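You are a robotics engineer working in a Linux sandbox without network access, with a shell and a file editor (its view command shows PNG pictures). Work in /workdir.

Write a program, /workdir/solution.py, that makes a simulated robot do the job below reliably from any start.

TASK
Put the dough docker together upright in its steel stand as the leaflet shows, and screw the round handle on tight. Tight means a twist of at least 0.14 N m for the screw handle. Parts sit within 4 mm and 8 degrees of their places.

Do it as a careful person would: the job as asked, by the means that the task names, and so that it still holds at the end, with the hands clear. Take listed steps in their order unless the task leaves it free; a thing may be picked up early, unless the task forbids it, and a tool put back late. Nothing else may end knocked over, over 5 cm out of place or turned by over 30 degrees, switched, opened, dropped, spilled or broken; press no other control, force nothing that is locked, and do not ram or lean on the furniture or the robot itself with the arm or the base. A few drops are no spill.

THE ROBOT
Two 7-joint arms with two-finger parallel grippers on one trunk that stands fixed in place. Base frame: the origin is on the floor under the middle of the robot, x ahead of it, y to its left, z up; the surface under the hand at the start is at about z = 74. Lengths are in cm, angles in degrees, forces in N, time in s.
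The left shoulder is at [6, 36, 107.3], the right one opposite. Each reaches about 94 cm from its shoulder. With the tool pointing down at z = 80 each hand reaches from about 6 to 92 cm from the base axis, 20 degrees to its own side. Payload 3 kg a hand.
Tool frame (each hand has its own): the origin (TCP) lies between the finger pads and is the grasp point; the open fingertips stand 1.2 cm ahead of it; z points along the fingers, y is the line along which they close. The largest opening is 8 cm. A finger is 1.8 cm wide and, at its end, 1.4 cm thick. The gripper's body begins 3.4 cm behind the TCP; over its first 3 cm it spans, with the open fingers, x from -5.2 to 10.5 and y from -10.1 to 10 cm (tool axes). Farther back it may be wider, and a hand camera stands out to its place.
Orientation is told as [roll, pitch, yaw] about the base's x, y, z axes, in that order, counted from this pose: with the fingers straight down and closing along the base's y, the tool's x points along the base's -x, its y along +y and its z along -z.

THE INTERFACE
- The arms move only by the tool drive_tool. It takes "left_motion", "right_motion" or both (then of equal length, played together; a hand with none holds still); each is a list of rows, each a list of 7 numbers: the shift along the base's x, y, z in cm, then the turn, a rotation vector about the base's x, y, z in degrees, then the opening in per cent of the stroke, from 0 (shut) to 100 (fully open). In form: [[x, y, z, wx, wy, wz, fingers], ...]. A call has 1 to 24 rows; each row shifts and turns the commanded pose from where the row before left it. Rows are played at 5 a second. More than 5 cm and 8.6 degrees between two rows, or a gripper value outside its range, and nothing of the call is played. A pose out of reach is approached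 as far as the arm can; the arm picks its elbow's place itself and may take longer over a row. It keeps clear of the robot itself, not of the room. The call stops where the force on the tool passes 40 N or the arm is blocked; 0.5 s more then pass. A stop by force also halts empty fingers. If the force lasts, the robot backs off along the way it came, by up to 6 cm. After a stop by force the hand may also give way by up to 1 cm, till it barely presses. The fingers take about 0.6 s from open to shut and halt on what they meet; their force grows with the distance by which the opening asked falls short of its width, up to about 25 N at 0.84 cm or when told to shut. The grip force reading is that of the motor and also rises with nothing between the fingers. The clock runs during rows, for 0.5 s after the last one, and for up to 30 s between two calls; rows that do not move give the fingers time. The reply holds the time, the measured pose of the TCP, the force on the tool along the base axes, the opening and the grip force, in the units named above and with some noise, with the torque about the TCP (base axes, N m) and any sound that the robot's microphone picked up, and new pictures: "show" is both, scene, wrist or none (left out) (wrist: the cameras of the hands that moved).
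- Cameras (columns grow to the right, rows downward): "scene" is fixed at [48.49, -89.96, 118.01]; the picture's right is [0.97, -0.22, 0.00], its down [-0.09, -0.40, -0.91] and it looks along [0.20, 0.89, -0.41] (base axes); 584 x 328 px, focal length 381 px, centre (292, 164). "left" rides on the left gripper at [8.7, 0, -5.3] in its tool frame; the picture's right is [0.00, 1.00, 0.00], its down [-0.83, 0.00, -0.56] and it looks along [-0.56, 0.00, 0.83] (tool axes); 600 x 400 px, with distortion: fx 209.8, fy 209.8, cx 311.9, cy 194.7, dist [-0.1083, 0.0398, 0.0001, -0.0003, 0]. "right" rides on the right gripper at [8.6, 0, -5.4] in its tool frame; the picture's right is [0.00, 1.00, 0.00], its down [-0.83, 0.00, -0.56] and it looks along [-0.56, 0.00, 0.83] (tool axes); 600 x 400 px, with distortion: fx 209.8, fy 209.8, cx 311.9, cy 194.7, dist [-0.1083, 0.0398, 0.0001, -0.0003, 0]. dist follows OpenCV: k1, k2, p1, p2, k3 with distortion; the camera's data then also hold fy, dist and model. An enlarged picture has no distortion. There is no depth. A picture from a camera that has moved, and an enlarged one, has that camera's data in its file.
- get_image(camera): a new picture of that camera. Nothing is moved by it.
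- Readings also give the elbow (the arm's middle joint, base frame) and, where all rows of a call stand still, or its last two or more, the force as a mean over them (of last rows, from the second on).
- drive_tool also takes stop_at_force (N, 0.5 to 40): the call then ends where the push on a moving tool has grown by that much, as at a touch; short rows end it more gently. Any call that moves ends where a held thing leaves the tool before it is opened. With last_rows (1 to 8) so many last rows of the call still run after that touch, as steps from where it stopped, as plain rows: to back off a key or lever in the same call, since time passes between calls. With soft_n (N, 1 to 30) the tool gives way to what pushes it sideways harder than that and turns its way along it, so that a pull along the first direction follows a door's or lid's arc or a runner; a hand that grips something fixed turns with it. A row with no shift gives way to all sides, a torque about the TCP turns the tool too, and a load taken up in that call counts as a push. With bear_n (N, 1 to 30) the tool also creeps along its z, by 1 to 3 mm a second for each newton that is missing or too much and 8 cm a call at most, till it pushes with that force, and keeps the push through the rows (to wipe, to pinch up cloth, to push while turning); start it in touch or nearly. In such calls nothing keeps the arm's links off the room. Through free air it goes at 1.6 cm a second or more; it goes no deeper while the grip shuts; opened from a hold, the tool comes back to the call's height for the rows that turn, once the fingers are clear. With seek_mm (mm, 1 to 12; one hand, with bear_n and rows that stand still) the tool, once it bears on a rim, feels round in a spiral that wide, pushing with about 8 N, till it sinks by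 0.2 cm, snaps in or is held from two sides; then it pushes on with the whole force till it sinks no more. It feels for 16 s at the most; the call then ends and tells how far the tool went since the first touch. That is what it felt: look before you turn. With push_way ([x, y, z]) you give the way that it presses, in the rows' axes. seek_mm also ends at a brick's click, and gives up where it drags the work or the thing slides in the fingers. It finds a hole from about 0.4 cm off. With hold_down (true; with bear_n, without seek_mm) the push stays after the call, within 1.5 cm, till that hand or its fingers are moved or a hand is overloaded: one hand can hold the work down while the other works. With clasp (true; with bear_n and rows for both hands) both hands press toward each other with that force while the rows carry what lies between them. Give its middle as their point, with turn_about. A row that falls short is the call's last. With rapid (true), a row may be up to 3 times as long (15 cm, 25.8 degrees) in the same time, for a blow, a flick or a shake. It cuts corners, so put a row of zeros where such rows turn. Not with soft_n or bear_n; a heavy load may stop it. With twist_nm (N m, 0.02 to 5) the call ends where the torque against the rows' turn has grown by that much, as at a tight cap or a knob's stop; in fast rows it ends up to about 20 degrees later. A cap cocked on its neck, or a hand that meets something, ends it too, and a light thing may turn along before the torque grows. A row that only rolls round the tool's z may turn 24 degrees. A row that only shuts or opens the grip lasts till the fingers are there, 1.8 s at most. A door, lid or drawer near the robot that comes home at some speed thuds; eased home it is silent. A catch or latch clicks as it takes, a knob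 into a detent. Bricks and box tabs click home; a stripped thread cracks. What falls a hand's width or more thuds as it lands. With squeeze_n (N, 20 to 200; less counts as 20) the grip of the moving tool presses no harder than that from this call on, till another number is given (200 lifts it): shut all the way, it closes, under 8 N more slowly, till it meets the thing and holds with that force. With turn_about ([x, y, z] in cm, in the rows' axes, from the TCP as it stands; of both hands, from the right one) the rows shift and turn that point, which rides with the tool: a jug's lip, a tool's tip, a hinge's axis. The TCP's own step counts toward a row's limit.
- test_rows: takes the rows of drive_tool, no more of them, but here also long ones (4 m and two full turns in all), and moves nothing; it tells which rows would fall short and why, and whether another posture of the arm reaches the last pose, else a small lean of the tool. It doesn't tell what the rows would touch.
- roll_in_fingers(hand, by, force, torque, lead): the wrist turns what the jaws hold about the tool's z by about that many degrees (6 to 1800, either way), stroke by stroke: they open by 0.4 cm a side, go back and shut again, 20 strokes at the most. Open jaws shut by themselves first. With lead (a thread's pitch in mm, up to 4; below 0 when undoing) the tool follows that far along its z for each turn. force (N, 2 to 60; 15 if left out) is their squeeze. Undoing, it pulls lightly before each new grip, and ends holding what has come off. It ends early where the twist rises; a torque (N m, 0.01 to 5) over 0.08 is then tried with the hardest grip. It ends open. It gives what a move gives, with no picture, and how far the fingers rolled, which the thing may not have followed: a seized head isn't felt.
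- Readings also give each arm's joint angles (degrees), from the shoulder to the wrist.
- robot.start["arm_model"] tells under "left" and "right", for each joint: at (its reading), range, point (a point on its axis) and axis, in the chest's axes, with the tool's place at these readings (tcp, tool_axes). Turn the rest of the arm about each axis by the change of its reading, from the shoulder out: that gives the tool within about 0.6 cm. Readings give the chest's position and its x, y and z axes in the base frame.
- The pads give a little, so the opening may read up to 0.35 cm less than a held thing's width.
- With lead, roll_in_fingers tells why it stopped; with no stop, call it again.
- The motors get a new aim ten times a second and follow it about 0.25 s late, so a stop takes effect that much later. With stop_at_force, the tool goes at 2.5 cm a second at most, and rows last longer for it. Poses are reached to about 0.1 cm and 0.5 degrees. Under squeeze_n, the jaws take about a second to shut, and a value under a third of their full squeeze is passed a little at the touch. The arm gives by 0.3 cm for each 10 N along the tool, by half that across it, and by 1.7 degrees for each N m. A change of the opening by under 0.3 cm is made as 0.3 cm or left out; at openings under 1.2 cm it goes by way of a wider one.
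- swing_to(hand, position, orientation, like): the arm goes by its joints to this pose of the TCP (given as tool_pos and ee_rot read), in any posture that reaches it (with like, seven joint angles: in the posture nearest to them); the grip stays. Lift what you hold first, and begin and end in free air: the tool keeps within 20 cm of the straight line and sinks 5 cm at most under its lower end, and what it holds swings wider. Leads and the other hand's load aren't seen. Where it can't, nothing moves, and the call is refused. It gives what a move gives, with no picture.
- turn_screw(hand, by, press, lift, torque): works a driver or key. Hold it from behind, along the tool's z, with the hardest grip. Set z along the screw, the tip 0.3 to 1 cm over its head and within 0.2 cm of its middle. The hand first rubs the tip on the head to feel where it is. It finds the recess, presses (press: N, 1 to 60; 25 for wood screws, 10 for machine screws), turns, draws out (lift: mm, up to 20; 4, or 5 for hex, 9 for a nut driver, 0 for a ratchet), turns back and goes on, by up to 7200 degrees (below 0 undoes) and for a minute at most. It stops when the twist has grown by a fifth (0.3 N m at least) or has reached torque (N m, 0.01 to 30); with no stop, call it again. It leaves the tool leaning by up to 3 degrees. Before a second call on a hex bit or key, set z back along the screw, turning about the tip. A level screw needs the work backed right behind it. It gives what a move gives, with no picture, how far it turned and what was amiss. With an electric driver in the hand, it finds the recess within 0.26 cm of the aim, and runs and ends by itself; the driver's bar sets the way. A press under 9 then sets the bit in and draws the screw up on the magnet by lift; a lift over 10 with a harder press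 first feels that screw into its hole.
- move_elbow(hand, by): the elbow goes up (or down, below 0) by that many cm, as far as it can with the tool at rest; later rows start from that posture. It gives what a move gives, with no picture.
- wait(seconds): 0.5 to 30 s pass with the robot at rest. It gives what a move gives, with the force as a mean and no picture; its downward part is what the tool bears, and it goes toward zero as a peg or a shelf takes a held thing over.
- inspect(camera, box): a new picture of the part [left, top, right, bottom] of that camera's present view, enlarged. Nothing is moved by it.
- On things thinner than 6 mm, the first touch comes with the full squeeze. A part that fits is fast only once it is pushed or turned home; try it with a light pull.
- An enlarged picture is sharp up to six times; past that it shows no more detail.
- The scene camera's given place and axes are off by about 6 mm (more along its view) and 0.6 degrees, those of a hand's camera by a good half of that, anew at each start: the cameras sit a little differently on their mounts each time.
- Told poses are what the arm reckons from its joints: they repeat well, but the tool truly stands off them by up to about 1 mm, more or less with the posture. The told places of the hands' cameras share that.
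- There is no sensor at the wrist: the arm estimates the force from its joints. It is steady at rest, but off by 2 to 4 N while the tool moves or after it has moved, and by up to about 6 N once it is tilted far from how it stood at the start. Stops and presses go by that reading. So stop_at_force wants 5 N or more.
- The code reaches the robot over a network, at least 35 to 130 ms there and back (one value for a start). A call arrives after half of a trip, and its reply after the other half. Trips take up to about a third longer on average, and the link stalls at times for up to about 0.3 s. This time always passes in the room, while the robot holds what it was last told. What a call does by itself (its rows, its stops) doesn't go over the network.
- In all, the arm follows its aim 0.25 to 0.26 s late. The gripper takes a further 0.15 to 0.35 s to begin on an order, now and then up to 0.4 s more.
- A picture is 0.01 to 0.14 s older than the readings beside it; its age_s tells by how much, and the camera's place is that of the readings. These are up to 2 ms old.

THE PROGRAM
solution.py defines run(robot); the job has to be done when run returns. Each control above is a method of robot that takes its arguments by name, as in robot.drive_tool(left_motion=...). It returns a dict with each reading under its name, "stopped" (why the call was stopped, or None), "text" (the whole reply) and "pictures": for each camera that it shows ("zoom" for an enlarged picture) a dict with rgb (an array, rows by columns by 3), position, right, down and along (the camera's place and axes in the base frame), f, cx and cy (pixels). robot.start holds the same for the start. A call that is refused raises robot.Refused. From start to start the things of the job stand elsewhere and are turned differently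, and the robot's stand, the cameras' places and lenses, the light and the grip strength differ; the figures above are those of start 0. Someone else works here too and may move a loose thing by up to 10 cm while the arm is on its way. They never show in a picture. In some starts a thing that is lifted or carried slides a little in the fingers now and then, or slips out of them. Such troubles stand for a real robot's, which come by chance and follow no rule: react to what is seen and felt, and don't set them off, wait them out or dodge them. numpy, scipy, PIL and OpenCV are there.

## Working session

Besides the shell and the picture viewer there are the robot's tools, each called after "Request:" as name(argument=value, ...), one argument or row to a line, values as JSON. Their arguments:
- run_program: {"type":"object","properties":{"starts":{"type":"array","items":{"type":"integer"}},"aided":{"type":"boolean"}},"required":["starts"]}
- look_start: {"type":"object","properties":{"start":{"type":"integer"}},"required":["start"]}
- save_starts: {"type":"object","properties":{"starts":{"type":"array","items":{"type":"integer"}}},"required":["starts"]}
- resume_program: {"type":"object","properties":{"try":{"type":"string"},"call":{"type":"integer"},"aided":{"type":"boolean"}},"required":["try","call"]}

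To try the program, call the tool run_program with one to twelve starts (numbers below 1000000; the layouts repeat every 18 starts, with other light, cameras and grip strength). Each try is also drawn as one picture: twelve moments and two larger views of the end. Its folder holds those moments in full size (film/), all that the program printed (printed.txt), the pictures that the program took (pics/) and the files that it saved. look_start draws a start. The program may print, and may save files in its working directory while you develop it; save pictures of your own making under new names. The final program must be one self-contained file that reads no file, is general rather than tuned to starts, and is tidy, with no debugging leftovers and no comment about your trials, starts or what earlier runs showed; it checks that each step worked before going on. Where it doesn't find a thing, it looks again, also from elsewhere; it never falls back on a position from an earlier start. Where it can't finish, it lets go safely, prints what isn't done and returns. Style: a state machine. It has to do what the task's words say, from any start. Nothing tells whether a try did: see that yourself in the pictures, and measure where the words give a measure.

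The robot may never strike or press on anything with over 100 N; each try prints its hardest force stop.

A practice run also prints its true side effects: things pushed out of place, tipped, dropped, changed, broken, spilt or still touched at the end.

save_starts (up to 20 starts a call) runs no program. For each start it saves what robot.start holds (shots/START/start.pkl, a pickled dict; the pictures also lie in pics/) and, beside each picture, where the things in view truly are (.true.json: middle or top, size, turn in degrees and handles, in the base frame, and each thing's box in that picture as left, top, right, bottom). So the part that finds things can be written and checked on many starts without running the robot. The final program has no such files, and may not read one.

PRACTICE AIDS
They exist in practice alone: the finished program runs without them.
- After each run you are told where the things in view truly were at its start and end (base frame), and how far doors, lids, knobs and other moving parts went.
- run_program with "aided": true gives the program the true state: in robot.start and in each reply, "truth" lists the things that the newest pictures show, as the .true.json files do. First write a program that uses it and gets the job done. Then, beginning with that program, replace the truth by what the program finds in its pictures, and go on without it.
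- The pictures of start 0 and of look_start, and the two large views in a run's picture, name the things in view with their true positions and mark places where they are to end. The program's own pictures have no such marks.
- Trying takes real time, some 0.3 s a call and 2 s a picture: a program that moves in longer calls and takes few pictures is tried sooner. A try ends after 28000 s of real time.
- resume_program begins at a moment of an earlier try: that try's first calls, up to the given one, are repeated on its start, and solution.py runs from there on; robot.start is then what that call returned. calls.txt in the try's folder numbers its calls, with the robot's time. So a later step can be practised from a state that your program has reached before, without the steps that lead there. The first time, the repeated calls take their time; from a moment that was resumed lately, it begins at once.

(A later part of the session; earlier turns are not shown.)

```bash
cd /workdir && cat dev/p4_scene.py
```

```text
# ---------------------------------------------------------------- the table, and where a hand can go on it

LIFTS = (0.3, 0.5, 0.7, 0.85, 0.93, 1.0, 1.12)  # how far the TCP may stand over the place that is gripped
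LEAN = 58
EASY = 12  # the cost of a grasp that has room all round

# held is the part's frame in the tool's; gap is the opening on the way there.
Grasp = collections.namedtuple("Grasp", "cost arm held pose gap", defaults=[None] * 4)


class Scene:
    """What is known of the table and of the things on it."""

    def __init__(self, arms):
        self.arms = arms
        self.stand = self.leaflet = None
        self.newest = None  # the part that has been put on the stand and is not yet checked
        self.boards, self.loose, self.built = [], [], []
        self.bare = np.zeros((0, 3))  # places with bare table all round them

    @property
    def fixtures(self):
        return [thing for thing in (self.stand, self.leaflet, *self.boards, *self.built, self.newest) if thing]

    def near(self, thing, reach):
        """The other loose parts within reach of a thing, the nearest first."""
        others = [other for other in self.loose if other is not thing and apart(other.middle, thing.middle) < reach]
        return sorted(others, key=lambda other: apart(other.middle, thing.middle))

    def distance(self, points, without=()):
        """How far each point is from the table and from all on it."""
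        result = points[..., 2] - TABLE
        for thing in self.fixtures + self.loose:
            if thing not in without:
                corners = thing.points
                near = np.all((points > corners.min(0) - 10) & (points < corners.max(0) + 10), axis=-1)
                result[near] = np.minimum(result[near], thing.distance(points[near]))
        return result

    def room(self, spheres, without=()):
        return (self.distance(spheres[..., :3], without) - spheres[..., 3]).min(-1)

    def rate(self, arm, frames, fingers, without=(), shave=0.0):
        """The poses of many tool frames and the cost of each: infinite where out of reach or touching.

        shave is how much of the margin round the hand and the arm may be given up.
        """
        options = pose_of(frames) + np.multiply.outer([-360, 0, 360], [0, 0, 0, 0, 0, 1])[:, None]
        strain = np.maximum(*[arm.strain(shifted(options, Z * up).reshape(-1, 6)) for up in (0, 5)]).reshape(3, -1)
        poses, cost = options[strain.argmin(0), np.arange(len(frames))], strain.min(0)
        reached = np.flatnonzero(np.isfinite(cost))
        for lot in np.split(reached, range(1000, len(reached), 1000)) if len(reached) else ():
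            body = arm.body(poses[lot], fingers)
            body[:, len(fingers):, 3] -= shave
            room = self.room(body, without)
            clear = room > 0.14 - 0.3 * shave
            aside = self.room(body[clear] + [0, 0, 0.5, 0], without)
            cost[lot[~clear]] = np.inf
            cost[lot[clear]] += 14 * np.clip(0.62 - aside, 0, None) + 12 * np.clip(0.3 - room[clear], 0, None)
        return poses, cost

    def route(self, arm, goal, without=()):
        """A clear way to a pose: straight if that will do, else up, across and down."""
        here, fingers = arm.aim, arm.load()
        lowest = max(min(here[2], goal[2]), TABLE + 9)
        crossings = [(here, goal)] if apart(here, goal) < 1 or min(here[2], goal[2]) >= lowest else []
        crossings += [[shifted(pose, Z * max(height - pose[2], 0)) for pose in (here, goal)]
                      for height in np.arange(lowest, TABLE + 42, 3.0)]
        ends = self.room(arm.body(np.array([here, goal]), fingers), without).min()
        best, least = None, np.inf
        for a, b in crossings:
            way, beyond = min(((way, np.isinf(arm.strain(trace(way), 71.5)).sum()) for way in arm.ways(a, b)),
                              key=lambda option: option[1])
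            margin = min(2.2, ends - 0.05) if a is here else 2.2
            if beyond < least and self.room(arm.body(trace(way), fingers), without).min() >= margin:
                best, least = [here, *way, goal], beyond
            if least == 0:
                break
        if best is None:
            raise Setback(f"there is no clear way for the {arm.side} arm")
        return [pose for last, pose in zip(best, best[1:]) if not np.allclose(pose, last)] or [goal]

    # ---- what the pictures show

    def update(self, views):
        """Bring the scene up to date from whole pictures of the table."""
        stand, leaflet, boards = find_stand(views), find_leaflet(views), find_boards(views)
        if stand and not (self.stand and apart(stand.middle, self.stand.middle) < 0.8):
            for part in self.built:
                part.place = stand.place @ inverse(self.stand.place) @ part.place
            self.stand = stand
        self.leaflet, self.boards = leaflet or self.leaflet, boards or self.boards
        if not (self.stand and self.leaflet and self.boards):
            raise Setback("the stand, the leaflet and the two boards are not all in sight")
        axles = [Thing(AXLE, self.boards[0].place @ frame((*HOLDER.at, HOLDER.low - AXLE.low)))] * self.lacking(AXLE, [])
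        screens = self.stand.bodies[1:] + [body for thing in self.built + axles for body in thing.bodies]
        screens.append(carry(self.leaflet.place, LEAFLET.shape.bodies[0]))
        top = find_table_top(views) * (self.leaflet.distance(GRID + Z * TABLE) > 0)
        top *= np.min([apart(GRID, arm.shoulder) for arm in self.arms], axis=0) < 90
        self.bare = (GRID + Z * TABLE)[::5, ::5][top[::5, ::5] > 9]
        seen = axles + find_loose(Plan(views, screens), top > 2, self.stand)
        kept = [known for known in self.loose if known.views
                and any(part.kind is known.kind and apart(known.middle, part.middle) < 1.2 for part in seen)]
        self.loose = kept + sorted(seen, key=lambda part: ORDER.index(part.kind))

    def lacking(self, kind, found):
        """How many parts of a kind are neither built in, nor held, nor among those found."""
        held = [arm.held for arm in self.arms if arm.held]
        return ORDER.count(kind) - sum(part.kind is kind for part in self.built + held + found)

    def weed(self):
        """Forget the sightings that measured parts account for; gives those that are left to be measured."""
        found, sighted = [], []
        for part in sorted(self.loose, key=lambda part: not part.views):
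            if self.lacking(part.kind, found) > 0 and all(known.distance(part.middle) > 0.3 for known in found):
                (found if part.views else sighted).append(part)
        self.loose = found + sighted
        return sighted

    def find_mouth(self, views):
        """Where the next part enters: the stand's socket or the axle's tip, fitted in close views."""
        if not views:
            raise Setback("there is no clear view of the part's place")
        if self.built:
            thing, shape = self.built[0], axle_shape(max(self.stack_top, -6))
            guesses = [frame(off) @ thing.place for off in block((0, -0.4, 0.4), (0, -0.4, 0.4), (0,))]
            spread, search = (0.3, 0.3, 0.1, 0.5, 0.5, 0.01), 0.25
        else:
            thing, shape = self.stand, SOCKET
            guesses = [thing.place @ level((0, 0, 0), yaw) for yaw in range(0, 180, 30)]
            spread, search = (0.4, 0.4, 0.08, 0.05, 0.05, 10), 0.8
        place, score = max((fit([(view, shape) for view in views], guess, spread, search=search) for guess in guesses),
                           key=lambda result: result[1])
        if score < GOOD_FIT:
            raise Setback(f"the {thing.kind.name} is not where it was")
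        if self.built:
            foot = carry(self.stand.place, Z * SOCKET_FLOOR)
            thing.place = frame(place[:3, 3], turn_onto(Z, place[:3, 3] - foot) @ self.stand.place[:3, :3])
            return place[:3, 3]
        thing.place = level((*place[:2, 3], TABLE), heading(place[:, 0]))
        return carry(place, Z * STAND.high)

    # ---- where the parts belong

    @property
    def stack_top(self):
        """How high the stack reaches, along the axle."""
        return COLLAR_TOP + sum(part.kind.high - part.kind.low for part in self.built[1:])

    def seat(self, kind):
        """The frame in which the next part ends."""
        stand = self.stand.place
        if kind is AXLE:
            return level(stand[:3, 3] + Z * (SOCKET_FLOOR - AXLE.low), heading(stand[:, 0]))
        return level(carry(self.built[0].place, Z * (self.stack_top - kind.low)), heading(stand[:, 0]))

    def plan_mount(self, arm, kind, held):
        """The best yaw at which a part, held so, goes in its place: (cost, yaw, pose)."""
        if kind is not ORDER[len(self.built)] or angle(-Z, held[:3, 2]) > (6 if kind is HANDLE else 48):
            return np.inf, None, None
        seat = self.seat(kind)
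        position = seat[:3, 3] + Z
        if kind is not AXLE:
            position[2] = max(position[2], self.built[0].place[2, 3] - 2.5)
        yaws = heading(seat[:, 0]) + np.arange(0, 360, kind.period)
        poses, cost = self.rate(arm, level(position, yaws) @ inverse(held), finger_balls(kind.width, kind.width + 1))
        best = np.argmin(cost)
        return cost[best] + 0.06 * angle(-Z, held[:3, 2]), yaws[best], poses[best]

    def free_spots(self, arm, kind):
        """Places where a part can be put down, with how well an arm could then take it to the axle."""
        spots = self.bare[np.isfinite(arm.strain(np.c_[self.bare + 2 * Z, np.zeros((len(self.bare), 3))]))]
        things = self.fixtures + self.loose
        space = np.min([thing.distance(spots + 0.6 * Z) for thing in things], axis=0)
        cost = np.where(space > kind.radius + 2.5, np.clip(kind.radius + 9 - space, 0, None), np.inf)
        upright = np.zeros((len(spots) + 1, 6))
        upright[:, :3] = np.vstack([spots + 2 * Z, self.stand.place[:3, 3] + 25 * Z])
        onward = [other.strain(upright) for other in self.arms]
        cost += np.min([strain[:-1] + strain[-1] for strain in onward], axis=0) + 0.1 * apart(spots, upright[-1])
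        chosen = []
        for i in np.argsort(cost):
            if np.isfinite(cost[i]) and len(chosen) < 6 and all(apart(spots[i], spots[j]) > 6 for j in chosen):
                chosen.append(i)
        return spots[chosen], cost[chosen]

    def plan_set_down(self, arm, kind, held):
        """The best way to put a part down so that it can be taken better: (cost, pose, its frame there)."""
        spots, spot_cost = self.free_spots(arm, kind)
        if not len(spots):
            return np.inf, None, None
        slants = {HANDLE: (0, -90, 90), AXLE: (-90, 90)}.get(kind, np.r_[-50:51:10, 130:231:10])
        square = turn(Z * (90 - heading(held[1, :3])))
        spot, yaw, slant = block(range(len(spots)), range(0, 360, 15), slants).T
        spot = spot.astype(int)
        axes = turn(np.outer(yaw, Z)) @ turn(np.outer(slant, Y)) @ square
        heights = -(axes[:, 2] @ kind.points.T).min(1)
        places = frame(spots[spot] + np.outer(heights, Z), axes)
        tools = frame(Z * 0.25) @ places @ inverse(held)
        lean = np.degrees(np.arccos(np.clip(-tools[:, 2, 2], -1, 1)))
        spot, slant, axes, places, tools, lean = (a[lean < 76] for a in (spot, slant, axes, places, tools, lean))
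        if not len(tools):
            return np.inf, None, None
        poses, cost = self.rate(arm, tools, finger_balls(kind.width, min(kind.width + 2, STROKE)))
        cost += 30 + spot_cost[spot] + 0.04 * lean
        if kind in (HANDLE, AXLE):
            askew = np.abs(wrap(heading(axes[:, :, 2]) - heading(spots[spot] - arm.shoulder)))
            cost += (slant != 0) * (40 + 0.1 * askew + 0.5 * np.abs(apart(spots[spot], arm.shoulder) - 50))
        else:
            cost += 0.1 * np.abs(wrap(slant, 180))
        best = np.argmin(cost)
        return cost[best], shifted(poses[best], -0.25 * Z), places[best]

    # ---- how to take a part

    def settle(self, part, views, search=0.0):
        """Fit a part at the height of what it rests on, which is known better than views tell: (frame, score)."""
        points = part.points
        floor = np.full(len(points), TABLE)
        for base in (self.stand, *self.boards):
            plate = base.kind.solids[0]
            over = plate.distance(carry(inverse(base.place), points) * [1, 1, 0] + Z * plate.high / 2) < -0.35
            floor[over] = TABLE + plate.high
        sunk = (floor - points[:, 2]).max()
        rested = frame(Z * sunk * (-0.45 < sunk < 0.6)) @ part.place
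        turns = (1, 1, 0.5) if part.kind is AXLE else (3, 3, 3)
        return fit_part(part.kind, views, [rested], (0.3, 0.3, 0.015, *turns), search)

    def grasps(self, arm, part, cramped, without=()):
        """All ways to take a part, the cheapest first.

        For a cramped part the search is finer, the jaws open less and it may lie off the pads' middle.
        """
        kind, place = part.kind, part.place
        azimuths = kind.azimuths if cramped or kind is PIN_WHEEL else kind.azimuths[::2]
        azimuth, tilt = block(azimuths, range(-140, 141, 5 if cramped else 10)).T
        if kind in (GUIDE, SPACER, HANDLE) and place[2, 2] < 0.99:
            azimuth += heading(place[2, :3])
        axes = place[:3, :3] @ turn(np.outer(azimuth, Z)) @ turn(np.outer(tilt, Y)) @ TOOL_DOWN
        lean, roll = np.degrees(np.arccos(np.clip(-axes[:, 2, 2], -1, 1))), np.degrees(np.arcsin(np.abs(axes[:, 2, 1])))
        slides = np.array([0, -1, 1] if cramped else [0]) * (0.5 - kind.span / 2)
        way, grip, lift, slide = block(np.flatnonzero((lean < LEAN + 9 * cramped) & (roll < 24)), kind.grips, LIFTS, slides).T
        axes, lean, roll, slant = (values[way.astype(int)] for values in (axes, lean, roll, np.radians(tilt)))
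        offset = lift[:, None] * unit(Z - axes[:, 2, 1:2] * axes[..., 1]) + slide[:, None] * axes[..., 0]
        tools = frame(carry(place, np.outer(grip, Z)) + offset, axes)
        across, ahead = (np.abs((offset * axes[..., k]).sum(1)) for k in (0, 2))
        overhang = np.maximum(across + kind.span * np.abs(np.cos(slant)) - 0.9, ahead + kind.span * np.abs(np.sin(slant)) - 1.1)
        keep = np.flatnonzero((across < 0.57) & (overhang < 0.1))
        effort = 0.04 * lean + 0.12 * roll + 3 * lift + 3 * np.abs(slide) + 30 * np.clip(overhang - 0.03, 0, None)
        found = []
        for play, penalty in ((0.25, 6),) if cramped else ((0.9, 0), (0.4, 2.5)):
            gap = kind.width + 2 * play
            poses, cost = self.rate(arm, tools[keep], finger_balls(kind.width, gap), [part, *without], 0.35 * cramped)
            found += [Grasp(cost[i] + penalty + effort[k], arm, inverse(tools[k]) @ place, poses[i], gap)
                      for i, k in enumerate(keep) if cost[i] < np.inf]
        return sorted(found, key=lambda grasp: grasp.cost)

    def plan_pick(self, part, without=()):
        """The best grasp for a part, with a view to what comes after it."""
        best, least, kind = Grasp(np.inf), np.inf, part.kind
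        palm = np.vstack([PALM, CAMERA])
        for cramped, arm in itertools.product((False, True), self.arms):
            onward = {}
            for grasp in [] if cramped and best.cost < EASY else self.grasps(arm, part, cramped, without):
                if grasp.cost >= least:
                    break
                held = grasp.held
                key = (*np.round(held[:3, 0 if kind is AXLE else 2:3].ravel(), 2), *np.round(held[:3, 3] / 1.5))
                if key not in onward:
                    onward[key] = self.plan_mount(arm, kind, held)[0]
                    if np.isinf(onward[key]) and grasp.cost + 30 < least:
                        onward[key] = self.plan_set_down(arm, kind, held)[0]
                if grasp.cost + onward[key] < least and np.all(Thing(kind, held).distance(palm[:, :3]) > palm[:, 3]):
                    best, least = grasp, grasp.cost + onward[key]
        return best

    # ---- where to look from

    def vantages(self, arm, points, attitude, height, without=(), used=()):
        """Two poses at this attitude and height from which the camera sees the points well and from two sides."""
        middle, axes = points.mean(0), tool_axes(np.r_[0, 0, 0, attitude])
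        camera = frame(rotation=axes) @ arm.mount
        drop = height + camera[2, 3] - middle[2]
        slope, bearing = block((0.2, 0.45, 0.7, 1.0, 1.4), range(-180, 180, 20)).T
        eyes = middle + drop * (slope[:, None] * turn(np.outer(bearing + attitude[2], Z))[..., 0] + Z)
        poses = np.c_[eyes - camera[:3, 3], np.tile(attitude, (len(eyes), 1))]
        marks = points[::max(1, len(points) // 13)]
        pixels = arm.pixels((marks - eyes[:, None]) @ camera[:3, :3])
        seen = np.all((pixels > 12) & (pixels < np.array(arm.lens["rgb"].shape[1::-1]) - 12), axis=-1)
        lengths = np.linalg.norm(eyes[:, None] - marks, axis=-1)[..., None, None]
        rays = marks[:, None] + unit(eyes[:, None] - marks)[:, :, None] * (0.8 + (lengths - 5) * np.linspace(0, 1, 36)[:, None])
        seen &= self.distance(rays, without).min(-1) > 0.1
        near = (rays - poses[:, None, None, :3]) @ axes
        seen &= ~np.any([np.all((near > body.min(0) - 0.3) & (near < body.max(0) + 0.3), axis=-1).any(-1)
                         for body in hand_bodies(arm.asked_gap) + (arm.held.bodies if arm.held else [])], axis=0)
        worth = 3 * seen.mean(1) - 0.5 * np.abs(slope - 0.6) - 0.02 * arm.strain(poses)
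        worth -= sum(0.6 * (np.linalg.norm(eyes - view.camera[:3, 3], axis=1) < 0.25 * drop) for view in used)
        worth[(self.room(arm.body(poses, arm.load())) < 1.5) | (seen.mean(1) < 0.4)] = -np.inf
        sight = unit(eyes - middle)
        pairs = worth[:, None] + worth + np.minimum(np.degrees(np.arccos(np.clip(sight @ sight.T, -1, 1))), 45) / 25
        pairs -= 0.003 * apart(poses, arm.aim)[:, None]
        if not np.isfinite(pairs.max()):
            return []
        return [poses[i] for i in np.unravel_index(np.argmax(pairs), pairs.shape)]
```

```bash
cd /workdir && cat dev/p5_find.py
```

```text
# ---------------------------------------------------------------- finding things

CELL = 0.4
GRID = block(np.arange(26, 104, CELL), np.arange(-76, 76, CELL), (0,)).reshape(195, 380, 3)


def wood_tone(views):
    """The colour of the table top in these views."""
    samples = []
    for view in views:
        pixels = view.project(GRID[20:130:3, 60:-60:3].reshape(-1, 3) + Z * TABLE)
        logs = view.read(view.logs, pixels[view.inside(pixels)])
        samples.append(np.c_[logs[:, 0] - logs[:, 1], logs[:, 2] - logs[:, 1], logs.mean(1)])
    samples = np.vstack(samples)
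    red, blue = samples[:, 0], samples[:, 1]
    return tuple(np.median(samples[(red - blue > 0.4) & (red > 0.05) & (red < 0.55)], axis=0))


class Plan:
    """The table as seen from above, pieced together from several views."""

    def __init__(self, views, screens=()):
        self.views = views
        self.masks = [cv2.dilate(view.paint([body for body in screens if view.local(body)[:, 2].min() > 1],
                                            view.hidden.copy()), np.ones((5, 5), np.uint8)) for view in views]

    def show(self, colour, height):
        """How well each cell shows a colour at that height; cells that no view has seen give 0."""
        points, total, weights = GRID + Z * height, 0.0, 0.004
        for view, mask in zip(self.views, self.masks):
            pixels, ray = view.project(points), view.camera[:3, 3] - points
            weight = view.inside(pixels) * (view.read(mask, pixels) == 0) * unit(ray)[..., 2] ** 4
            total, weights = total + weight * view.read(view.colour(colour), pixels), weights + weight
        return (total / weights).astype(np.float32)


def match(image, inner, outer, weight=1.0):
    """For each cell, the image's mean in one region round it less that in another; regions are tests of (x, y)."""
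    x, y = np.mgrid[-64:65, -64:65] * CELL
    kernel = inner(x, y) / np.sum(inner(x, y)) - weight * outer(x, y) / np.sum(outer(x, y))
    return cv2.filter2D(image, -1, kernel.astype(np.float32), borderType=cv2.BORDER_CONSTANT)


def band(near, far):
    return lambda x, y: (np.hypot(x, y) >= near) & (np.hypot(x, y) < far)


def peaks(image, least, spacing, height):
    """The places where an image peaks, the highest first."""
    cells = np.argwhere((image == ndimage.maximum_filter(image, int(spacing / CELL) | 1)) & (image > least))
    found = []
    for i, j in sorted(cells, key=lambda cell: -image[tuple(cell)]):
        if all(apart(GRID[i, j], other) > spacing for other in found):
            found.append(GRID[i, j] + Z * height)
    return found


def fit_standing(kind, views, guesses):
    """Fit a thing that stands level on the table to the views that show it largest."""
    best, most = None, 0.3
    for guess in guesses:
        thing = Thing(kind, guess)
        shown = [len(kind.shape.edges(guess, view, 900)[0]) for view in views]
        sights = [(views[i], kind.shape) for i in np.argsort(shown)[-3:] if shown[i] > 0.4 * max(shown)]
        thing.place, score = fit(sights, guess, [1.5, 1.5, 0.01, 0.05, 0.05, 3], reaches=(10, 8, 5, 4, 3), search=1.2)
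        thing.score = score
        if score > most:
            best, most = thing, score
    return best


def find_stand(views):
    likeness = match(Plan(views).show("grey", TABLE + 2), band(0, 6.5), band(8, 9.5))
    return fit_standing(STAND, views, [level(spot) for spot in peaks(likeness, 0.3, 10, TABLE)[:2]])


def find_leaflet(views):
    likeness = match(Plan(views).show("pale", TABLE), lambda x, y: (x > 0) & (x < 3) & (np.abs(y) < 21),
                     lambda x, y: (x > -2) & (x < 1) & (np.abs(y) < 25) & ((x < 0) | (np.abs(y) > 22.5)))
    guesses = [frame(spot, turn(Z * yaw) @ turn(-Y * LEAFLET_LEAN))
               for spot in peaks(likeness, 0.3, 10, TABLE)[:1] for yaw in (-4, 0, 4)]
    return fit_standing(LEAFLET, views, guesses)


def find_boards(views):
    """The two boards, the one with the axle's holder first."""
    green = cv2.morphologyEx(np.uint8(Plan(views).show("green", TABLE + 1.2) > 0.5), cv2.MORPH_OPEN, np.ones((3, 3)))
    labels, count = ndimage.label(green)
    guesses = []
    for label in 1 + np.argsort(ndimage.sum(green, labels, range(1, count + 1)))[::-1][:2]:
        (x, y), sides, yaw = cv2.minAreaRect(GRID[labels == label][:, :2].astype(np.float32))
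        if min(sides) > 15:
            guesses.append(level((x, y, TABLE), wrap(yaw, 90)))
    pairs = [[fit_standing(kind, views, [guess]) for kind, guess in zip((AXLE_BOARD, PIN_BOARD), order)]
             for order in itertools.permutations(guesses, 2)]
    return max((pair for pair in pairs if all(pair)), key=lambda pair: sum(board.score for board in pair), default=[])


def find_table_top(views):
    """How far each cell lies inside the edge of the wooden top."""
    wood = cv2.morphologyEx(np.uint8(Plan(views).show("wood", TABLE) > 0.6), cv2.MORPH_OPEN, np.ones((9, 9)))
    labels, count = ndimage.label(wood)
    cells = np.argwhere(labels == 1 + np.argmax(ndimage.sum(wood, labels, range(1, count + 1))))
    top = cv2.fillConvexPoly(np.zeros_like(wood), cv2.convexHull(np.int32(cells[:, ::-1])), 1)
    return ndimage.distance_transform_edt(np.pad(top, 1))[1:-1, 1:-1] * CELL


def find_loose(plan, top, stand):
    """Where parts seem to lie within a mask of cells, by their colour and size; on the pale stand, pins by their shadows."""
    height = TABLE + 1.6
    red, blue, pale, black = (plan.show(colour, height) * top for colour in ("red", "blue", "pale", "black"))
    pale = np.where(apart(GRID, stand.middle) > STAND.radius + 1, pale, plan.show("rough", height + 1))
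    likeness = {GUIDE: match(red, band(0.6, 2.2), band(4, 5), 0.5),
                SPACER: match(blue, band(0, 1.1), band(2.5, 3.5), 0.5),
                PIN_WHEEL: match(pale, band(0, 2.2), band(3.6, 4.8)),
                HANDLE: match(black, band(0, 1.4), band(4.4, 5.6), 1.5)}
    likeness[HANDLE] = cv2.GaussianBlur(np.maximum(likeness[HANDLE], 0), (0, 0), 1.0 / CELL) * 2
    likeness[AXLE] = likeness[HANDLE]
    return [Thing(kind, frame(spot, turn(Y * 90 * (kind is AXLE))) @ frame(-kind.mark)) for kind, image in likeness.items()
            for spot in peaks(image, 0.3, max(1.7 * kind.radius, 5 * (kind.low < -3)), height)[:ORDER.count(kind) + 3]]


def resting_turns(kind):
    """The ways in which a part may lie, as rough rotations."""
    def tipped(slant, count, period=360):
        return [turn(Z * a) @ turn(Y * slant) for a in np.arange(count) * period / count]

    if kind is HANDLE:
        return tipped(90, 36) + [np.eye(3)]
    if kind is AXLE:
        return [lying @ turn(Z * a) for lying in tipped(92, 24) for a in (0, 90)]
    if kind is PIN_WHEEL:
        return [turn_onto(Z, lean[:, 2]) @ turn(Z * a) for lean in [np.eye(3)] + tipped(25, 5) for a in (0, 10, 20)]
    return [np.eye(3)] + tipped(45 if kind is SPACER else 25, 6) + tipped(90, 4, 180)


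def fit_part(kind, views, guesses, spread, search=0.0):
    """The best of the fits of a part from several guesses: (frame, score)."""
    standing = kind is AXLE and guesses[0][2, 2] > 0.9
    sights = [(view, STANDING_AXLE if standing else kind.shape) for view in views]
    rough = sorted((fit(sights, guess, spread, reaches=(18, 12, 8, 5), search=search) for guess in guesses),
                   key=lambda result: -result[1])
    place, score = max((fit(sights, place, spread, reaches=(8, 5, 4, 3), search=min(search, 0.2)) for place, _ in rough[:3]),
                       key=lambda result: result[1])
    if kind not in (HANDLE, AXLE) and place[2, 2] < 0:
        place = place @ frame(rotation=turn(X * 180))
    return place, score


def fit_resting(kind, views, middle):
    """Fit a part that lies anyhow near a point: (frame, score)."""
    best = None, -1
    spread = (1, 1, 1, 4, 4, 8) if kind in (HANDLE, AXLE) else (1, 1, 1, 15, 15, 15)
    for _ in range(4):
        guesses = [frame(middle, axes) @ frame(-kind.mark) for axes in resting_turns(kind)]
        found = fit_part(kind, views, guesses, spread, search=1.3)
        if kind is HANDLE:
            found = fit_part(kind, views, either_way(found[0]), spread)
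        if found[1] < best[1] + 0.01:
            break
        best, middle = found, carry(found[0], kind.mark)
    return best


def either_way(place):
    """Guesses for the handle, whose two ends look much alike."""
    return [place @ frame(Z * slide, turn(X * flip)) for slide in (0, -0.5, 0.5) for flip in (0, 180)]
```

```bash
cd /workdir && cat dev/p6_job.py; cat dev/harness.py dev/s_drop.py build.py
```

```text
# ---------------------------------------------------------------- the job

LOOK_HEIGHT = 99.0  # of the TCP: the open fingers pass over the axle's tip
SURVEYS = [((42, 36), (66, 36), (66, 10), (46, 12)), ((36, 48), (58, 54), (70, 24), (56, 2), (38, 18))]
GOOD_FIT = 0.4
HOVER = 0.4  # of a part over its place, before it is lowered
TWIST = 0.25  # N m, with a margin over the 0.14 that is asked
PITCH = 1.25  # mm, of the axle's thread
SETBACKS_A_STEP, PICKS_A_STEP = 9, 12


class Job:
    """The state machine: each state is a method that returns the next one."""

    def __init__(self, robot):
        self.robot = robot
        self.arms = [Arm(robot, side) for side in ("left", "right")]
        self.scene = Scene(self.arms)
        self.arm = self.part = self.grasp = None
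        self.retry = self.calibrate  # the state that follows a setback
        self.surveys = self.setbacks = self.picks = 0
        self.tight = False  # whether the handle has borne the twist

    def run(self, state):
        while state:
            try:
                state = state()
            except (Setback, self.robot.Refused) as setback:
                print(f"Setback: {setback}.")
                self.setbacks += 1
                state = self.recover if self.setbacks <= SETBACKS_A_STEP else self.give_up

    @property
    def kind(self):
        """The sort of part that is due."""
        return ORDER[len(self.scene.built)]

    # ---- shared moves

    def travel(self, arm, goal, without=()):
        """Take an arm to a pose by a clear way, with the other arm at its home."""
        for other in self.arms:
            if other is not arm and apart(other.aim, other.home) > 1:
                other.go(*self.scene.route(other, other.home))
                other.raise_elbow()
        arm.go(*self.scene.route(arm, goal, without))
        arm.raise_elbow()

    def two_views(self, arm, points, attitude, height, margin, without, used=()):
        views = []
        for pose in self.scene.vantages(arm, points, attitude, height, without, used):
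            self.travel(arm, pose)
            views.append(arm.look(points, margin))
        return views

    def measure_part(self, part):
        """Fit a loose part in two enlarged views, and from elsewhere if need be; forget it if it isn't there."""
        kind, used = part.kind, []
        arm = min(self.arms, key=lambda arm: apart(arm.shoulder, part.middle))
        attitude = [0, 0, heading(part.middle - arm.shoulder)]
        standing = kind is AXLE and part.place[2, 2] > 0.9
        points = part.points if standing else part.middle + circle(max(kind.radius, kind.high - kind.mark[2]), 0)
        while len(used) < 4:
            views = self.two_views(arm, points, attitude, LOOK_HEIGHT, 1.8, [part], used)
            if not views:
                break
            place, score = (fit_part(kind, views, [part.place], (0.5, 0.5, 0.1, 1, 1, 0.5), 1.3) if standing
                            else fit_resting(kind, views, part.middle))
            if score > GOOD_FIT:
                part.place, part.views = place, views
                part.place = self.scene.settle(part, views)[0]
                return
            used += views
        self.scene.loose.remove(part)

    def measure_in_hand(self, arm):
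        """Correct the place of the held part, which may have slid in the fingers; False if it can't be made out."""
        held = arm.held
        far = held.kind.points[:, 2] < (-10 if held.kind is AXLE else np.inf)
        view = arm.look(carry(arm.tool, held.points[far]), 0.7, past_held=False)
        sights = [(view.seen_from(view.tool), held.kind.shape)]
        slack = [0.1, 0.03, 0.1, 1, 0.5 if held.kind is HANDLE else 3, 1 if held.kind is AXLE else 4]
        place, score = fit(sights, fit(sights, held.place, 2 * np.array(slack), slack=0.1, search=0.2)[0], slack, slack=0.1)
        for tilt in (0, -20, 20):
            guess = frame(rotation=turn(Y * tilt)) @ held.place
            slid, better = fit(sights, guess, [0.6, 0.05, 0.6, 2, 15, 15], slack=0.1, search=1.2)
            slid, better = fit(sights, slid, slack, slack=0.1)
            if better > 1.25 * score:
                place, score = slid, better
        if score > GOOD_FIT:
            held.place = place
        return score > GOOD_FIT

    def feed(self, arm, depth, least):
        """Lower the held part by depth or until it is stopped; where that is too soon, feel for the way in."""
        start = arm.pose[2]
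        for _ in range(3):
            arm.drive(shifted(arm.aim, Z * (start - depth - arm.aim[2])), stop_at_force=7)
            if start - arm.pose[2] > least:
                return
            arm.call("drive_tool", **{f"{arm.side}_motion": [[0] * 7] * 3}, bear_n=5, seek_mm=3, push_way=[0, 0, -1])
            arm.aim = arm.pose
        raise Setback(f"the {self.kind.name} caught {start - arm.pose[2] - HOVER:.1f} cm down its way")

    def put_down(self, arm):
        """Put the held part on a free place of the table."""
        kind = arm.held.kind
        for _ in range(2):
            cost, pose, place = self.scene.plan_set_down(arm, kind, arm.held.place)
            if np.isinf(cost):
                raise Setback(f"there is no place to put the {kind.name} down")
            self.travel(arm, shifted(pose, Z * 2.5))
            before = arm.held.place
            self.measure_in_hand(arm)
            if angle(before[:3, 2], arm.held.place[:3, 2]) < 8:
                break
        pose = pose_near(place @ inverse(arm.held.place), pose)
        arm.go(shifted(pose, Z * 1.2), within=0.1, step=1.5)
        arm.drive(shifted(pose, -Z * 0.1), stop_at_force=6)
        arm.release(min(kind.width + 2, STROKE))
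        self.scene.loose.insert(0, Thing(kind, place))
        self.rise(arm, 6)

    def rise(self, arm, by):
        arm.go(shifted(arm.aim, Z * by), step=2.5)

    # ---- states

    def calibrate(self):
        for arm in self.arms:
            for x, y in SURVEYS[0]:
                self.travel(arm, shifted(arm.home, [x - 42, (y - 36) * arm.outward, 0]))
                if arm.calibrate():
                    break
            else:
                raise Setback(f"the {arm.side} camera can't make out its own fingers")
        self.retry = self.survey
        return self.survey

    def survey(self):
        """Look over the whole table and note where everything is."""
        scene, views = self.scene, []
        spots = SURVEYS[self.setbacks > 1 and self.surveys % 2]
        self.surveys += 1
        for arm in self.arms:
            own = []
            for x, y in spots:
                self.travel(arm, np.r_[x, y * arm.outward, arm.home[2:]])
                own.append(arm.look())
            arm.tone = wood_tone(own)
            for view in own:
                view.tone = arm.tone
            views += own
        scene.update(views)
        return self.measure

    def measure(self):
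        """Look closely at each part that has only been sighted, and see that none is missing."""
        scene, self.retry = self.scene, self.survey
        while sighted := scene.weed():
            self.measure_part(sighted[0])
        if scene.newest and scene.lacking(self.kind, scene.loose):
            return self.verify
        scene.newest = None
        missing = sorted({kind.name for kind in ORDER if scene.lacking(kind, scene.loose) > 0})
        if missing and self.setbacks < 2:
            raise Setback(f"not in sight: {', '.join(missing)}")
        return self.choose

    def choose(self):
        """Settle on the next part, or on one that is in its way, and on how to take it."""
        scene, self.retry = self.scene, self.survey
        if len(scene.built) == len(ORDER):
            return self.finish
        if self.picks == PICKS_A_STEP:
            return self.give_up
        if self.arm and self.arm.held:
            return self.aim
        for part in [part for part in scene.near(scene.stand, np.inf) if part.kind is self.kind]:
            self.part, self.grasp = part, scene.plan_pick(part)
            for other in scene.near(part, 16) if self.grasp.cost > EASY + 5 else ():
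                if scene.plan_pick(part, [other]).cost < self.grasp.cost - 3 and (aside := scene.plan_pick(other)).arm:
                    print(f"The {other.kind.name} is in the way of the {part.kind.name} and is taken first.")
                    self.part, self.grasp = other, aside
                    break
            if self.grasp.arm:
                return self.pick
        raise Setback(f"no {self.kind.name} is in sight and within reach")

    def pick(self):
        """Take a last close look at the part, grip it and lift it."""
        part, kind = self.part, self.part.kind
        _, arm, held, planned, gap = self.grasp
        self.arm, arm.asked_gap = arm, gap
        self.picks += 1
        closing = tool_axes(planned)[:, 1]
        upward = unit(Z - closing[2] * closing) * max(4.2, part.points[:, 2].max() - planned[2] + 2.4)
        self.travel(arm, shifted(planned, upward))
        points = part.points
        near = arm.look(points[np.linalg.norm(points - planned[:3], axis=1) < 8], 1.0)
        place, score = self.scene.settle(part, part.views + [near], search=0.4)
        if score < GOOD_FIT or np.linalg.norm(place[:3, 3] - part.place[:3, 3]) > 0.6:
            part.views = []
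            raise Setback(f"the {kind.name} is not where it was")
        part.place = place
        pose = pose_near(place @ inverse(held), planned)
        arm.go(shifted(pose, upward * 0.6), within=0.08)
        if not arm.drive(pose, stop_at_force=10) and np.linalg.norm(arm.pose[:3] - pose[:3]) > 0.3:
            part.views = []
            raise Setback(f"the fingers met something on their way to the {kind.name}")
        self.scene.loose.remove(part)
        held = inverse(arm.tool) @ place
        arm.set_gap(0)
        if not -0.55 < arm.gap - kind.width < 0.3:
            raise Setback(f"the fingers closed to {arm.gap:.1f} cm on the {kind.name}")
        held[1, 3] -= carry(held, Z * kind.grips[0])[1]
        arm.held = Thing(kind, held)
        arm.go(shifted(arm.aim, Z * 4.5), step=1.2)
        return self.aim

    def aim(self):
        """Bring the part right over its place, measuring both with the same camera."""
        arm, scene, kind = self.arm, self.scene, self.arm.held.kind
        cost, yaw, planned = scene.plan_mount(arm, kind, arm.held.place)
        if np.isinf(cost):
            return self.set_down
        target = scene.stand if kind is AXLE else scene.built[0]
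        marks = carry(target.place, circle(1.5, STAND.high, 8) if kind is AXLE else AXLE.solids[0].points[::4])
        hang = -(arm.load()[:, :3] @ tool_axes(planned)[2]).min()
        views = self.two_views(arm, marks, planned[3:], marks[:, 2].max() + hang + 3, 1.6, [target])
        if not self.measure_in_hand(arm):
            raise Setback(f"the {kind.name} can't be made out in the fingers")
        mouth = scene.find_mouth(views)
        cost, yaw, planned = scene.plan_mount(arm, kind, arm.held.place)
        if np.isinf(cost):
            return self.set_down
        over = pose_near(level(mouth + Z * (HOVER - kind.low), yaw) @ inverse(arm.held.place), planned)
        self.retry, scene.newest = self.verify, Thing(kind, scene.seat(kind))
        self.travel(arm, shifted(over, Z * 2), without=[scene.newest])
        arm.go(over, within=0.04, step=1.2)
        return self.screw if kind is HANDLE else self.lower

    def lower(self):
        """Lower the axle into its socket, or a wheel or spacer over the thread, and let go."""
        arm, kind = self.arm, self.kind
        above = carry(arm.tool, arm.held.place[:3, 3])[2] - self.scene.seat(kind)[2, 3]
        headroom = (arm.held.place[2, 3] + PALM_BACK) / -arm.held.place[2, 2] - 0.45
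        depth = above + 0.2 if kind is AXLE else min(above - 0.15, HOVER - kind.low + min(headroom, 4.0))
        self.feed(arm, depth, above - 0.4 if kind is AXLE else THREAD + 0.75)
        arm.release()
        self.rise(arm, 5.5)
        return self.verify

    def screw(self):
        """Set the handle on the thread and start it under a light push."""
        arm = self.arm
        self.feed(arm, HOVER + 1.2, HOVER + 0.3)
        arm.held = None
        arm.call("drive_tool", **{f"{arm.side}_motion": [[0, 0, 0, 0, 0, -15, 0]] * 6}, bear_n=5)
        arm.aim = arm.pose
        arm.release()
        return self.tighten

    def tighten(self):
        """Roll the handle down its thread until the twist is reached twice running."""
        arm, seat, felt = self.arm, self.scene.seat(HANDLE), False
        self.retry, self.tight = self.verify, False
        for _ in range(7):
            grip = np.r_[carry(seat, Z * 2.6), 0, 0, arm.aim[5]]
            arm.go(*([grip] if apart(arm.aim, grip) < 1 else self.scene.route(arm, shifted(grip, Z * 5)) + [grip]),
                   within=0.08, step=1.2)
            reply = arm.call("roll_in_fingers", hand=arm.side, by=900, force=20, torque=TWIST, lead=PITCH)
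            arm.aim = arm.pose
            arm.release()  # all the way, since the handle may cling to a pad
            before, felt = felt, "torque asked for" in (reply["stopped"] or "")
            if before and felt and reply["fingers rolled"] < 120:
                self.tight = True
                self.rise(arm, 6)
                return self.verify
        raise Setback("the handle does not get tight")

    def verify(self):
        """See that the part sits in its place."""
        arm, scene, kind = self.arm, self.scene, self.kind
        part, self.retry = Thing(kind, scene.seat(kind)), self.survey
        arm.asked_gap = STROKE
        attitude, height = [0, 0, heading(part.middle - arm.shoulder)], max(LOOK_HEIGHT, part.points[:, 2].max() + 4)
        guesses = [part.place @ level((0, 0, 0), a) for a in ((0, 10, 20) if kind is PIN_WHEEL else (0,))]
        guesses += [frame(Z * up) @ part.place for up in (0.5, 1.0) if kind is HANDLE]
        spread, used = (0.1, 0.1, 0.2, 1, 1, 0.5 if kind is AXLE else 4), []
        for quick in (True, False, False)[kind in (AXLE, HANDLE):]:
            views = ([arm.look(part.points)] if quick else
                     self.two_views(arm, part.points, attitude, height, 1.0, [scene.newest, *scene.built], used))
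            used += views
            place, score = fit_part(kind, views, guesses, spread, search=0.3) if views else (None, 0)
            if score > GOOD_FIT and abs(place[2, 3] - part.place[2, 3]) < 0.35 and (self.tight or kind is not HANDLE):
                break
            if score > GOOD_FIT and kind is HANDLE:
                self.retry = self.tighten
                raise Setback("the handle is not screwed home")
        else:
            raise Setback(f"the {kind.name} is not in its place")
        if kind is AXLE:
            part.place = place
        scene.built.append(part)
        scene.newest, self.setbacks, self.picks = None, 0, 0
        print(f"Step {len(scene.built)}: the {kind.name} is in place.")
        return self.choose

    def set_down(self):
        """Put the part down so that it can be taken in a better way or by the other arm."""
        self.put_down(self.arm)
        return self.measure

    def recover(self):
        """Back out, and go on from what is now the case."""
        for arm in self.arms:
            if arm.held is None and arm.asked_gap < arm.gap + 0.3 < STROKE:
                arm.release(arm.gap + 1.0)
            if arm.aim[2] < arm.home[2] - 1:
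                self.rise(arm, 5)
            if arm.held is None:
                arm.asked_gap = STROKE
        if self.arm and self.arm.held:
            self.retry, self.scene.newest = self.survey, None
            return (self.set_down, self.aim, self.survey)[self.setbacks % 3]
        return self.retry

    def give_up(self):
        """Let go safely and tell what is left."""
        for arm in self.arms:
            for step in (self.recover, lambda: arm.held and self.put_down(arm)):
                with contextlib.suppress(Setback, self.robot.Refused):
                    step()
        return self.finish

    def finish(self):
        """Take the hands away and tell how far the job got."""
        for arm in self.arms:
            with contextlib.suppress(Setback, self.robot.Refused):
                arm.go(*self.scene.route(arm, arm.home))
        left = [kind.name for kind in ORDER[len(self.scene.built):]]
        print(f"Not done: {', '.join(left)}." if left else "Done: the docker is together and its handle is tight.")


def run(robot):
    job = Job(robot)
    job.run(job.calibrate)


# ================= development harness (never in the final file) =================
import pickle as _pk, time as _tm, os as _os, copy as _cp, traceback as _tb
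np.set_printoptions(precision=2, suppress=True, linewidth=200)
_REC = []; _FITS = []; _STATE = {'n': 0, 'time': 0, 'pics': 0}
def say(*a):
    with open('log.txt', 'a') as f: print(f"[{_STATE['n']} t{_STATE['time']:.0f}]", *a, file=f)
class _Proxy:
    def __init__(s, r): s._r = r; s.start = r.start; s.Refused = r.Refused
    def __getattr__(s, name):
        def call(**kw):
            try: r = getattr(s._r, name)(**kw)
            except s._r.Refused as e:
                say('   REFUSED', name, e); _REC.append((name, kw, e)); _STATE['n'] += 1; raise
            _STATE['n'] += 1; _STATE['time'] = r.get('time', _STATE['time']); _REC.append((name, kw, r))
            if r.get('pictures'): _STATE['pics'] += 1
            if r.get('pictures'): r = dict(r); _REC[-1] = (name, kw, r)
            ex = [l for l in r['text'].split('\n') if l and not l.startswith(('left_', 'right_', 'chest', 'time')) and 'joints allow' not in l and 'stops so far' not in l]
            if name not in ('inspect', 'get_image'):
                h = kw.get('hand') or ('left' if 'left_motion' in kw else 'right')
                opt = {k: v for k, v in kw.items() if not k.endswith('motion')}
                if ex or r['stopped'] or set(opt) - {'stop_at_force'}:
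                    say('   ', name, h, opt, 'pos', r.get(h + '_tool_pos'), r.get(h + '_ee_rot'), 'F', r.get(h + '_force'), 'T', r.get(h + '_ft_torque'), 'gap', r.get(h + '_finger_gap'), '|', r['stopped'], ex)
            return r
        return call
def _desc(f): return f"{f[:3,3]} axis {f[:3,2]} tilt {angle(f[:3,2],Z):.1f} yaw {heading(f[:,0]):.1f}"
_fp = fit_part
def fit_part(kind, views, guesses, *a, **k):
    t = _tm.time(); r = _fp(kind, views, guesses, *a, **k)
    if _FITS and _FITS[-1][1] == [v.idx for v in views] and abs(_FITS[-1][3] - r[1]) < .015: return r
    _FITS.append((kind.name, [v.idx for v in views], r[0], r[1]))
    say(f'  fit#{len(_FITS)-1}', kind.name, [v.idx for v in views], _desc(r[0]), f'score {r[1]:.2f} ({_tm.time()-t:.1f}s)'); return r
_look = Arm.look
_VIEWS = {}
def _look2(s, *a, **k):
    v = _look(s, *a, **k); v.idx = len(_REC) - 1; _VIEWS[v.idx] = dict(camera=v.camera, tool=v.tool, tone=v.tone, hidden=np.packbits(v.hidden), side=s.side, gap=s.gap); return v
Arm.look = _look2
_cal = Arm.calibrate
def _cal2(s):
    r = _cal(s); say('  calib', s.side, s.correction[:3, 3], turn_vector(s.correction[:3, :3]), f'score {r:.2f}'); return r
Arm.calibrate = _cal2
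_fit = fit; _LAST = []
def fit(sights, *a, **k):
    r = _fit(sights, *a, **k); _LAST.append((sights, r)); del _LAST[:-12]; return r
_mih = Job.measure_in_hand
def _mih2(s, arm):
    b = arm.held.place; del _LAST[:]
    try: return _mih(s, arm)
    finally:
        sc = [r[1] for _, r in _LAST]; v = _LAST[0][0][0][0]; p = arm.held.place
        _FITS.append((arm.held.kind.name, [v.idx], v.tool @ p, max(sc), v.tool @ b))
        say(f'  inhand#{len(_FITS)-1}', arm.held.kind.name, [v.idx], p[:3, 3], 'moved', p[:3, 3] - b[:3, 3], turn_vector(p[:3, :3] @ b[:3, :3].T), 'scores', np.array(sc)[[0, 2, 4, 6][:len(sc) // 2 + 1]], 'gap', arm.gap)
Job.measure_in_hand = _mih2
_fm = Scene.find_mouth
def _fm2(s, views):
    del _LAST[:]
    try: return _fm(s, views)
    finally:
        if _LAST:
            p, sc = max((r for _, r in _LAST), key=lambda r: r[1]); _FITS.append(('tip' if s.built else 'socket', [v.idx for v in views], p, sc))
            say(f'  mouth#{len(_FITS)-1}', [v.idx for v in views], _desc(p), f'score {sc:.2f}')
Scene.find_mouth = _fm2
_up = Scene.update
def _up2(s, views):
    try: _up(s, views)
    finally:
        say('  views', [v.idx for v in views], 'tones', np.array([a.tone for a in s.arms]).ravel())
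        say('  fixtures', '; '.join(f"{t.kind.name} {t.place[:2,3]} {heading(t.place[:,1])-90:.1f} {getattr(t,'score',0):.2f}" for t in s.fixtures))
        say('  loose', '; '.join(f"{t.kind.name} {t.middle[:2]}" for t in s.loose))
Scene.update = _up2
_pp = Scene.plan_pick
def _pp2(s, part, *a):
    t = _tm.time(); r = _pp(s, part, *a)
    say('  plan', part.kind.name, r.arm and f'{r.arm.side} {r.pose} held {r.held[:3, 3]} tau {angle(-Z, r.held[:3, 2]):.0f} gap {r.gap:.1f} cost {r.cost:.1f}', f'without {[o.kind.name for w in a for o in w]} ({_tm.time()-t:.1f}s)'); return r
Scene.plan_pick = _pp2
def _snapshot(job):
    memo = {id(job.robot): None}
    for a in job.arms: memo[id(a.readings)] = None; memo[id(a.lens)] = {k: (v if k != 'rgb' else np.zeros((400, 600, 0))) for k, v in a.lens.items()}
    things = job.scene.loose + ([job.part] if job.part else [])
    for t in things:
        for v in t.views: v.maps = {}
    job = _cp.copy(job); job.grasp = None; job.retry = job.retry.__func__
    for k in _KINDS: memo[id(k)] = k.name
    j = _cp.deepcopy(job, memo)
    def plain(o):
        if isinstance(o, (Job, Arm, Scene, Thing, View)):
            if id(o) not in seen:
                seen[id(o)] = d = {'__c': type(o).__name__}; d.update({k: plain(v) for k, v in o.__dict__.items()})
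                if 'logs' in d: d['logs'] = d['logs'].astype(np.float16)
            return seen[id(o)]
        if isinstance(o, Grasp): return None
        if isinstance(o, (list, tuple)): return type(o)(plain(v) for v in o)
        if callable(o): return o.__name__
        return o
    seen = {}
    return plain(j)
_KINDS = [GUIDE, SPACER, PIN_WHEEL, HANDLE, AXLE, STAND, LEAFLET, AXLE_BOARD, PIN_BOARD]
def _restore(d, robot, readings):
    seen = {}
    def make(o):
        if isinstance(o, dict) and '__c' in o:
            if id(o) not in seen:
                seen[id(o)] = x = object.__new__(globals()[o['__c']]); x.__dict__.update({k: make(v) for k, v in o.items() if k != '__c'})
                if isinstance(x, Thing): x.kind = next(k for k in _KINDS if k.name == x.kind)
                if isinstance(x, View): x.logs = x.logs.astype(np.float32)
                if isinstance(x, (Arm, Job)): x.robot = robot
                if isinstance(x, Arm): x.readings = dict(readings)
            return seen[id(o)]
        if isinstance(o, (list, tuple)): return type(o)(make(v) for v in o)
        return o
    j = make(d); j.retry = getattr(j, j.retry); return j
def _wrap_state(name):
    f = getattr(Job, name)
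    def g(s):
        say('STATE', name, len(s.scene.built))
        if name in ('choose', 'aim', 'screw', 'recover', 'set_down') and SAVE:
            _pk.dump((name, _snapshot(s), {k: v for k, v in s.arms[0].readings.items() if k != 'pictures'}), open(f"ck_{_STATE['n']:04d}.pkl", 'wb'))
        if STOP_AT and STOP_AT(s, name): return None
        try: return f(s)
        except Setback as e: say('SETBACK', e); raise
    g.__name__ = name; setattr(Job, name, g)
for _n in 'calibrate survey measure choose pick aim lower verify set_down screw tighten inspect recover give_up finish'.split():
    if hasattr(Job, _n): _wrap_state(_n)
DROP = None  # function(job, kind, rng) -> None | ('rows', n) | ('disc', r)
_D = {'held': None, 'plan': None, 'job': None, 'rng': None}
_call = Arm.call
def _call2(s, control, **kw):
    job = _D['job']
    if DROP and job and control == 'drive_tool' and s.held is not None and 'bear_n' not in kw:
        if _D['held'] is not s.held: _D.update(held=s.held, plan=DROP(job, s.held.kind, _D['rng']), rows=0)
        key = f'{s.side}_motion'; rows = kw[key]; plan = _D['plan']
        if plan:
            at = carry(s.tool, s.held.place[:3, 3]) + np.cumsum(np.array(rows)[:, :3], 0)
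            r = apart(at, job.scene.stand.middle)
            hit = np.flatnonzero(_D['rows'] + np.arange(len(rows)) >= plan[1]) if plan[0] == 'rows' else np.flatnonzero((r < 9) & (at[:, 2] > 94))
            _D['rows'] += len(rows)
            if len(hit):
                k = hit[0]; wide = min(100, (s.held.kind.width + 0.8) * 12.5)
                if plan[0] == 'rows':
                    _call(s, control, **{key: (rows[:k] + [row[:6] + [wide] for row in (rows[k:] + [[0] * 7] * 3)[:3]])[:24]})
                else:
                    _call(s, control, **{key: rows[:k + 1]})
                    here = carry(s.tool, s.held.place[:3, 3]); mid = job.scene.stand.middle
                    to = mid + unit((here - mid) * [1, 1, 0]) * plan[1] - here
                    _call(s, control, **{key: [[to[0] / 3, to[1] / 3, 0, 0, 0, 0, 0]] * 3})
                    _call(s, control, **{key: [[0] * 6 + [wide]] * 3})
                say('DROPPED', s.held.kind.name, plan, s.pose); _D['plan'] = None
                reply = _call(s, control, **{key: [[0] * 7]}); reply['stopped'] = s.readings['stopped'] = 'dropped'
                return reply
    return _call(s, control, **kw)
Arm.call = _call2
SAVE = True; STOP_AT = None; RESUME = None; SCRIPT = None
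def run(robot):
    proxy = _Proxy(robot)
    try:
        if RESUME:
            name, d, _ = _pk.load(open(RESUME, 'rb')); _STATE['n'] = int(RESUME[-8:-4]); job = _restore(d, proxy, robot.start)
            (SCRIPT or (lambda j: j.run(getattr(j, name))))(job)
        else:
            job = Job(proxy); _D.update(job=job, rng=np.random.default_rng(int(abs(robot.start['left_tool_pos'][0] * 1e3 + robot.start['right_tool_pos'][1] * 1e5)))); (SCRIPT or (lambda j: j.run(j.calibrate)))(job)
    except Exception:
        say(_tb.format_exc()); print(_tb.format_exc()[-700:])
    finally:
        _pk.dump(dict(start=robot.start, rec=[(n, k, r if isinstance(r, dict) else str(r)) for n, k, r in _REC], fits=_FITS, views=_VIEWS), open('rec.pkl', 'wb'))
def DROP(job, kind, rng):
    if job.picks > 1 or job.setbacks: return None
    u = rng.random()
    if kind is AXLE: return ('rows', rng.integers(12, 30)) if u < .7 else None
    return ('disc', rng.uniform(4, 6)) if u < .25 else ('rows', rng.integers(6, 36)) if u < .4 else None
import sys,os
src=''.join(open(f'/workdir/dev/{n}').read() for n in sorted(os.listdir('/workdir/dev')) if n[0]=='p' and n[1].isdigit() and n.endswith('.py'))
if sys.argv[1:2]!=['final']:
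    src+=open('/workdir/dev/harness.py').read()+'\n'.join(open(a).read() if os.path.exists(a) else a for a in sys.argv[1:])+'\n'
compile(src,'s','exec'); open('/workdir/solution.py','w').write(src); print(src.count('\n'),'lines')
```

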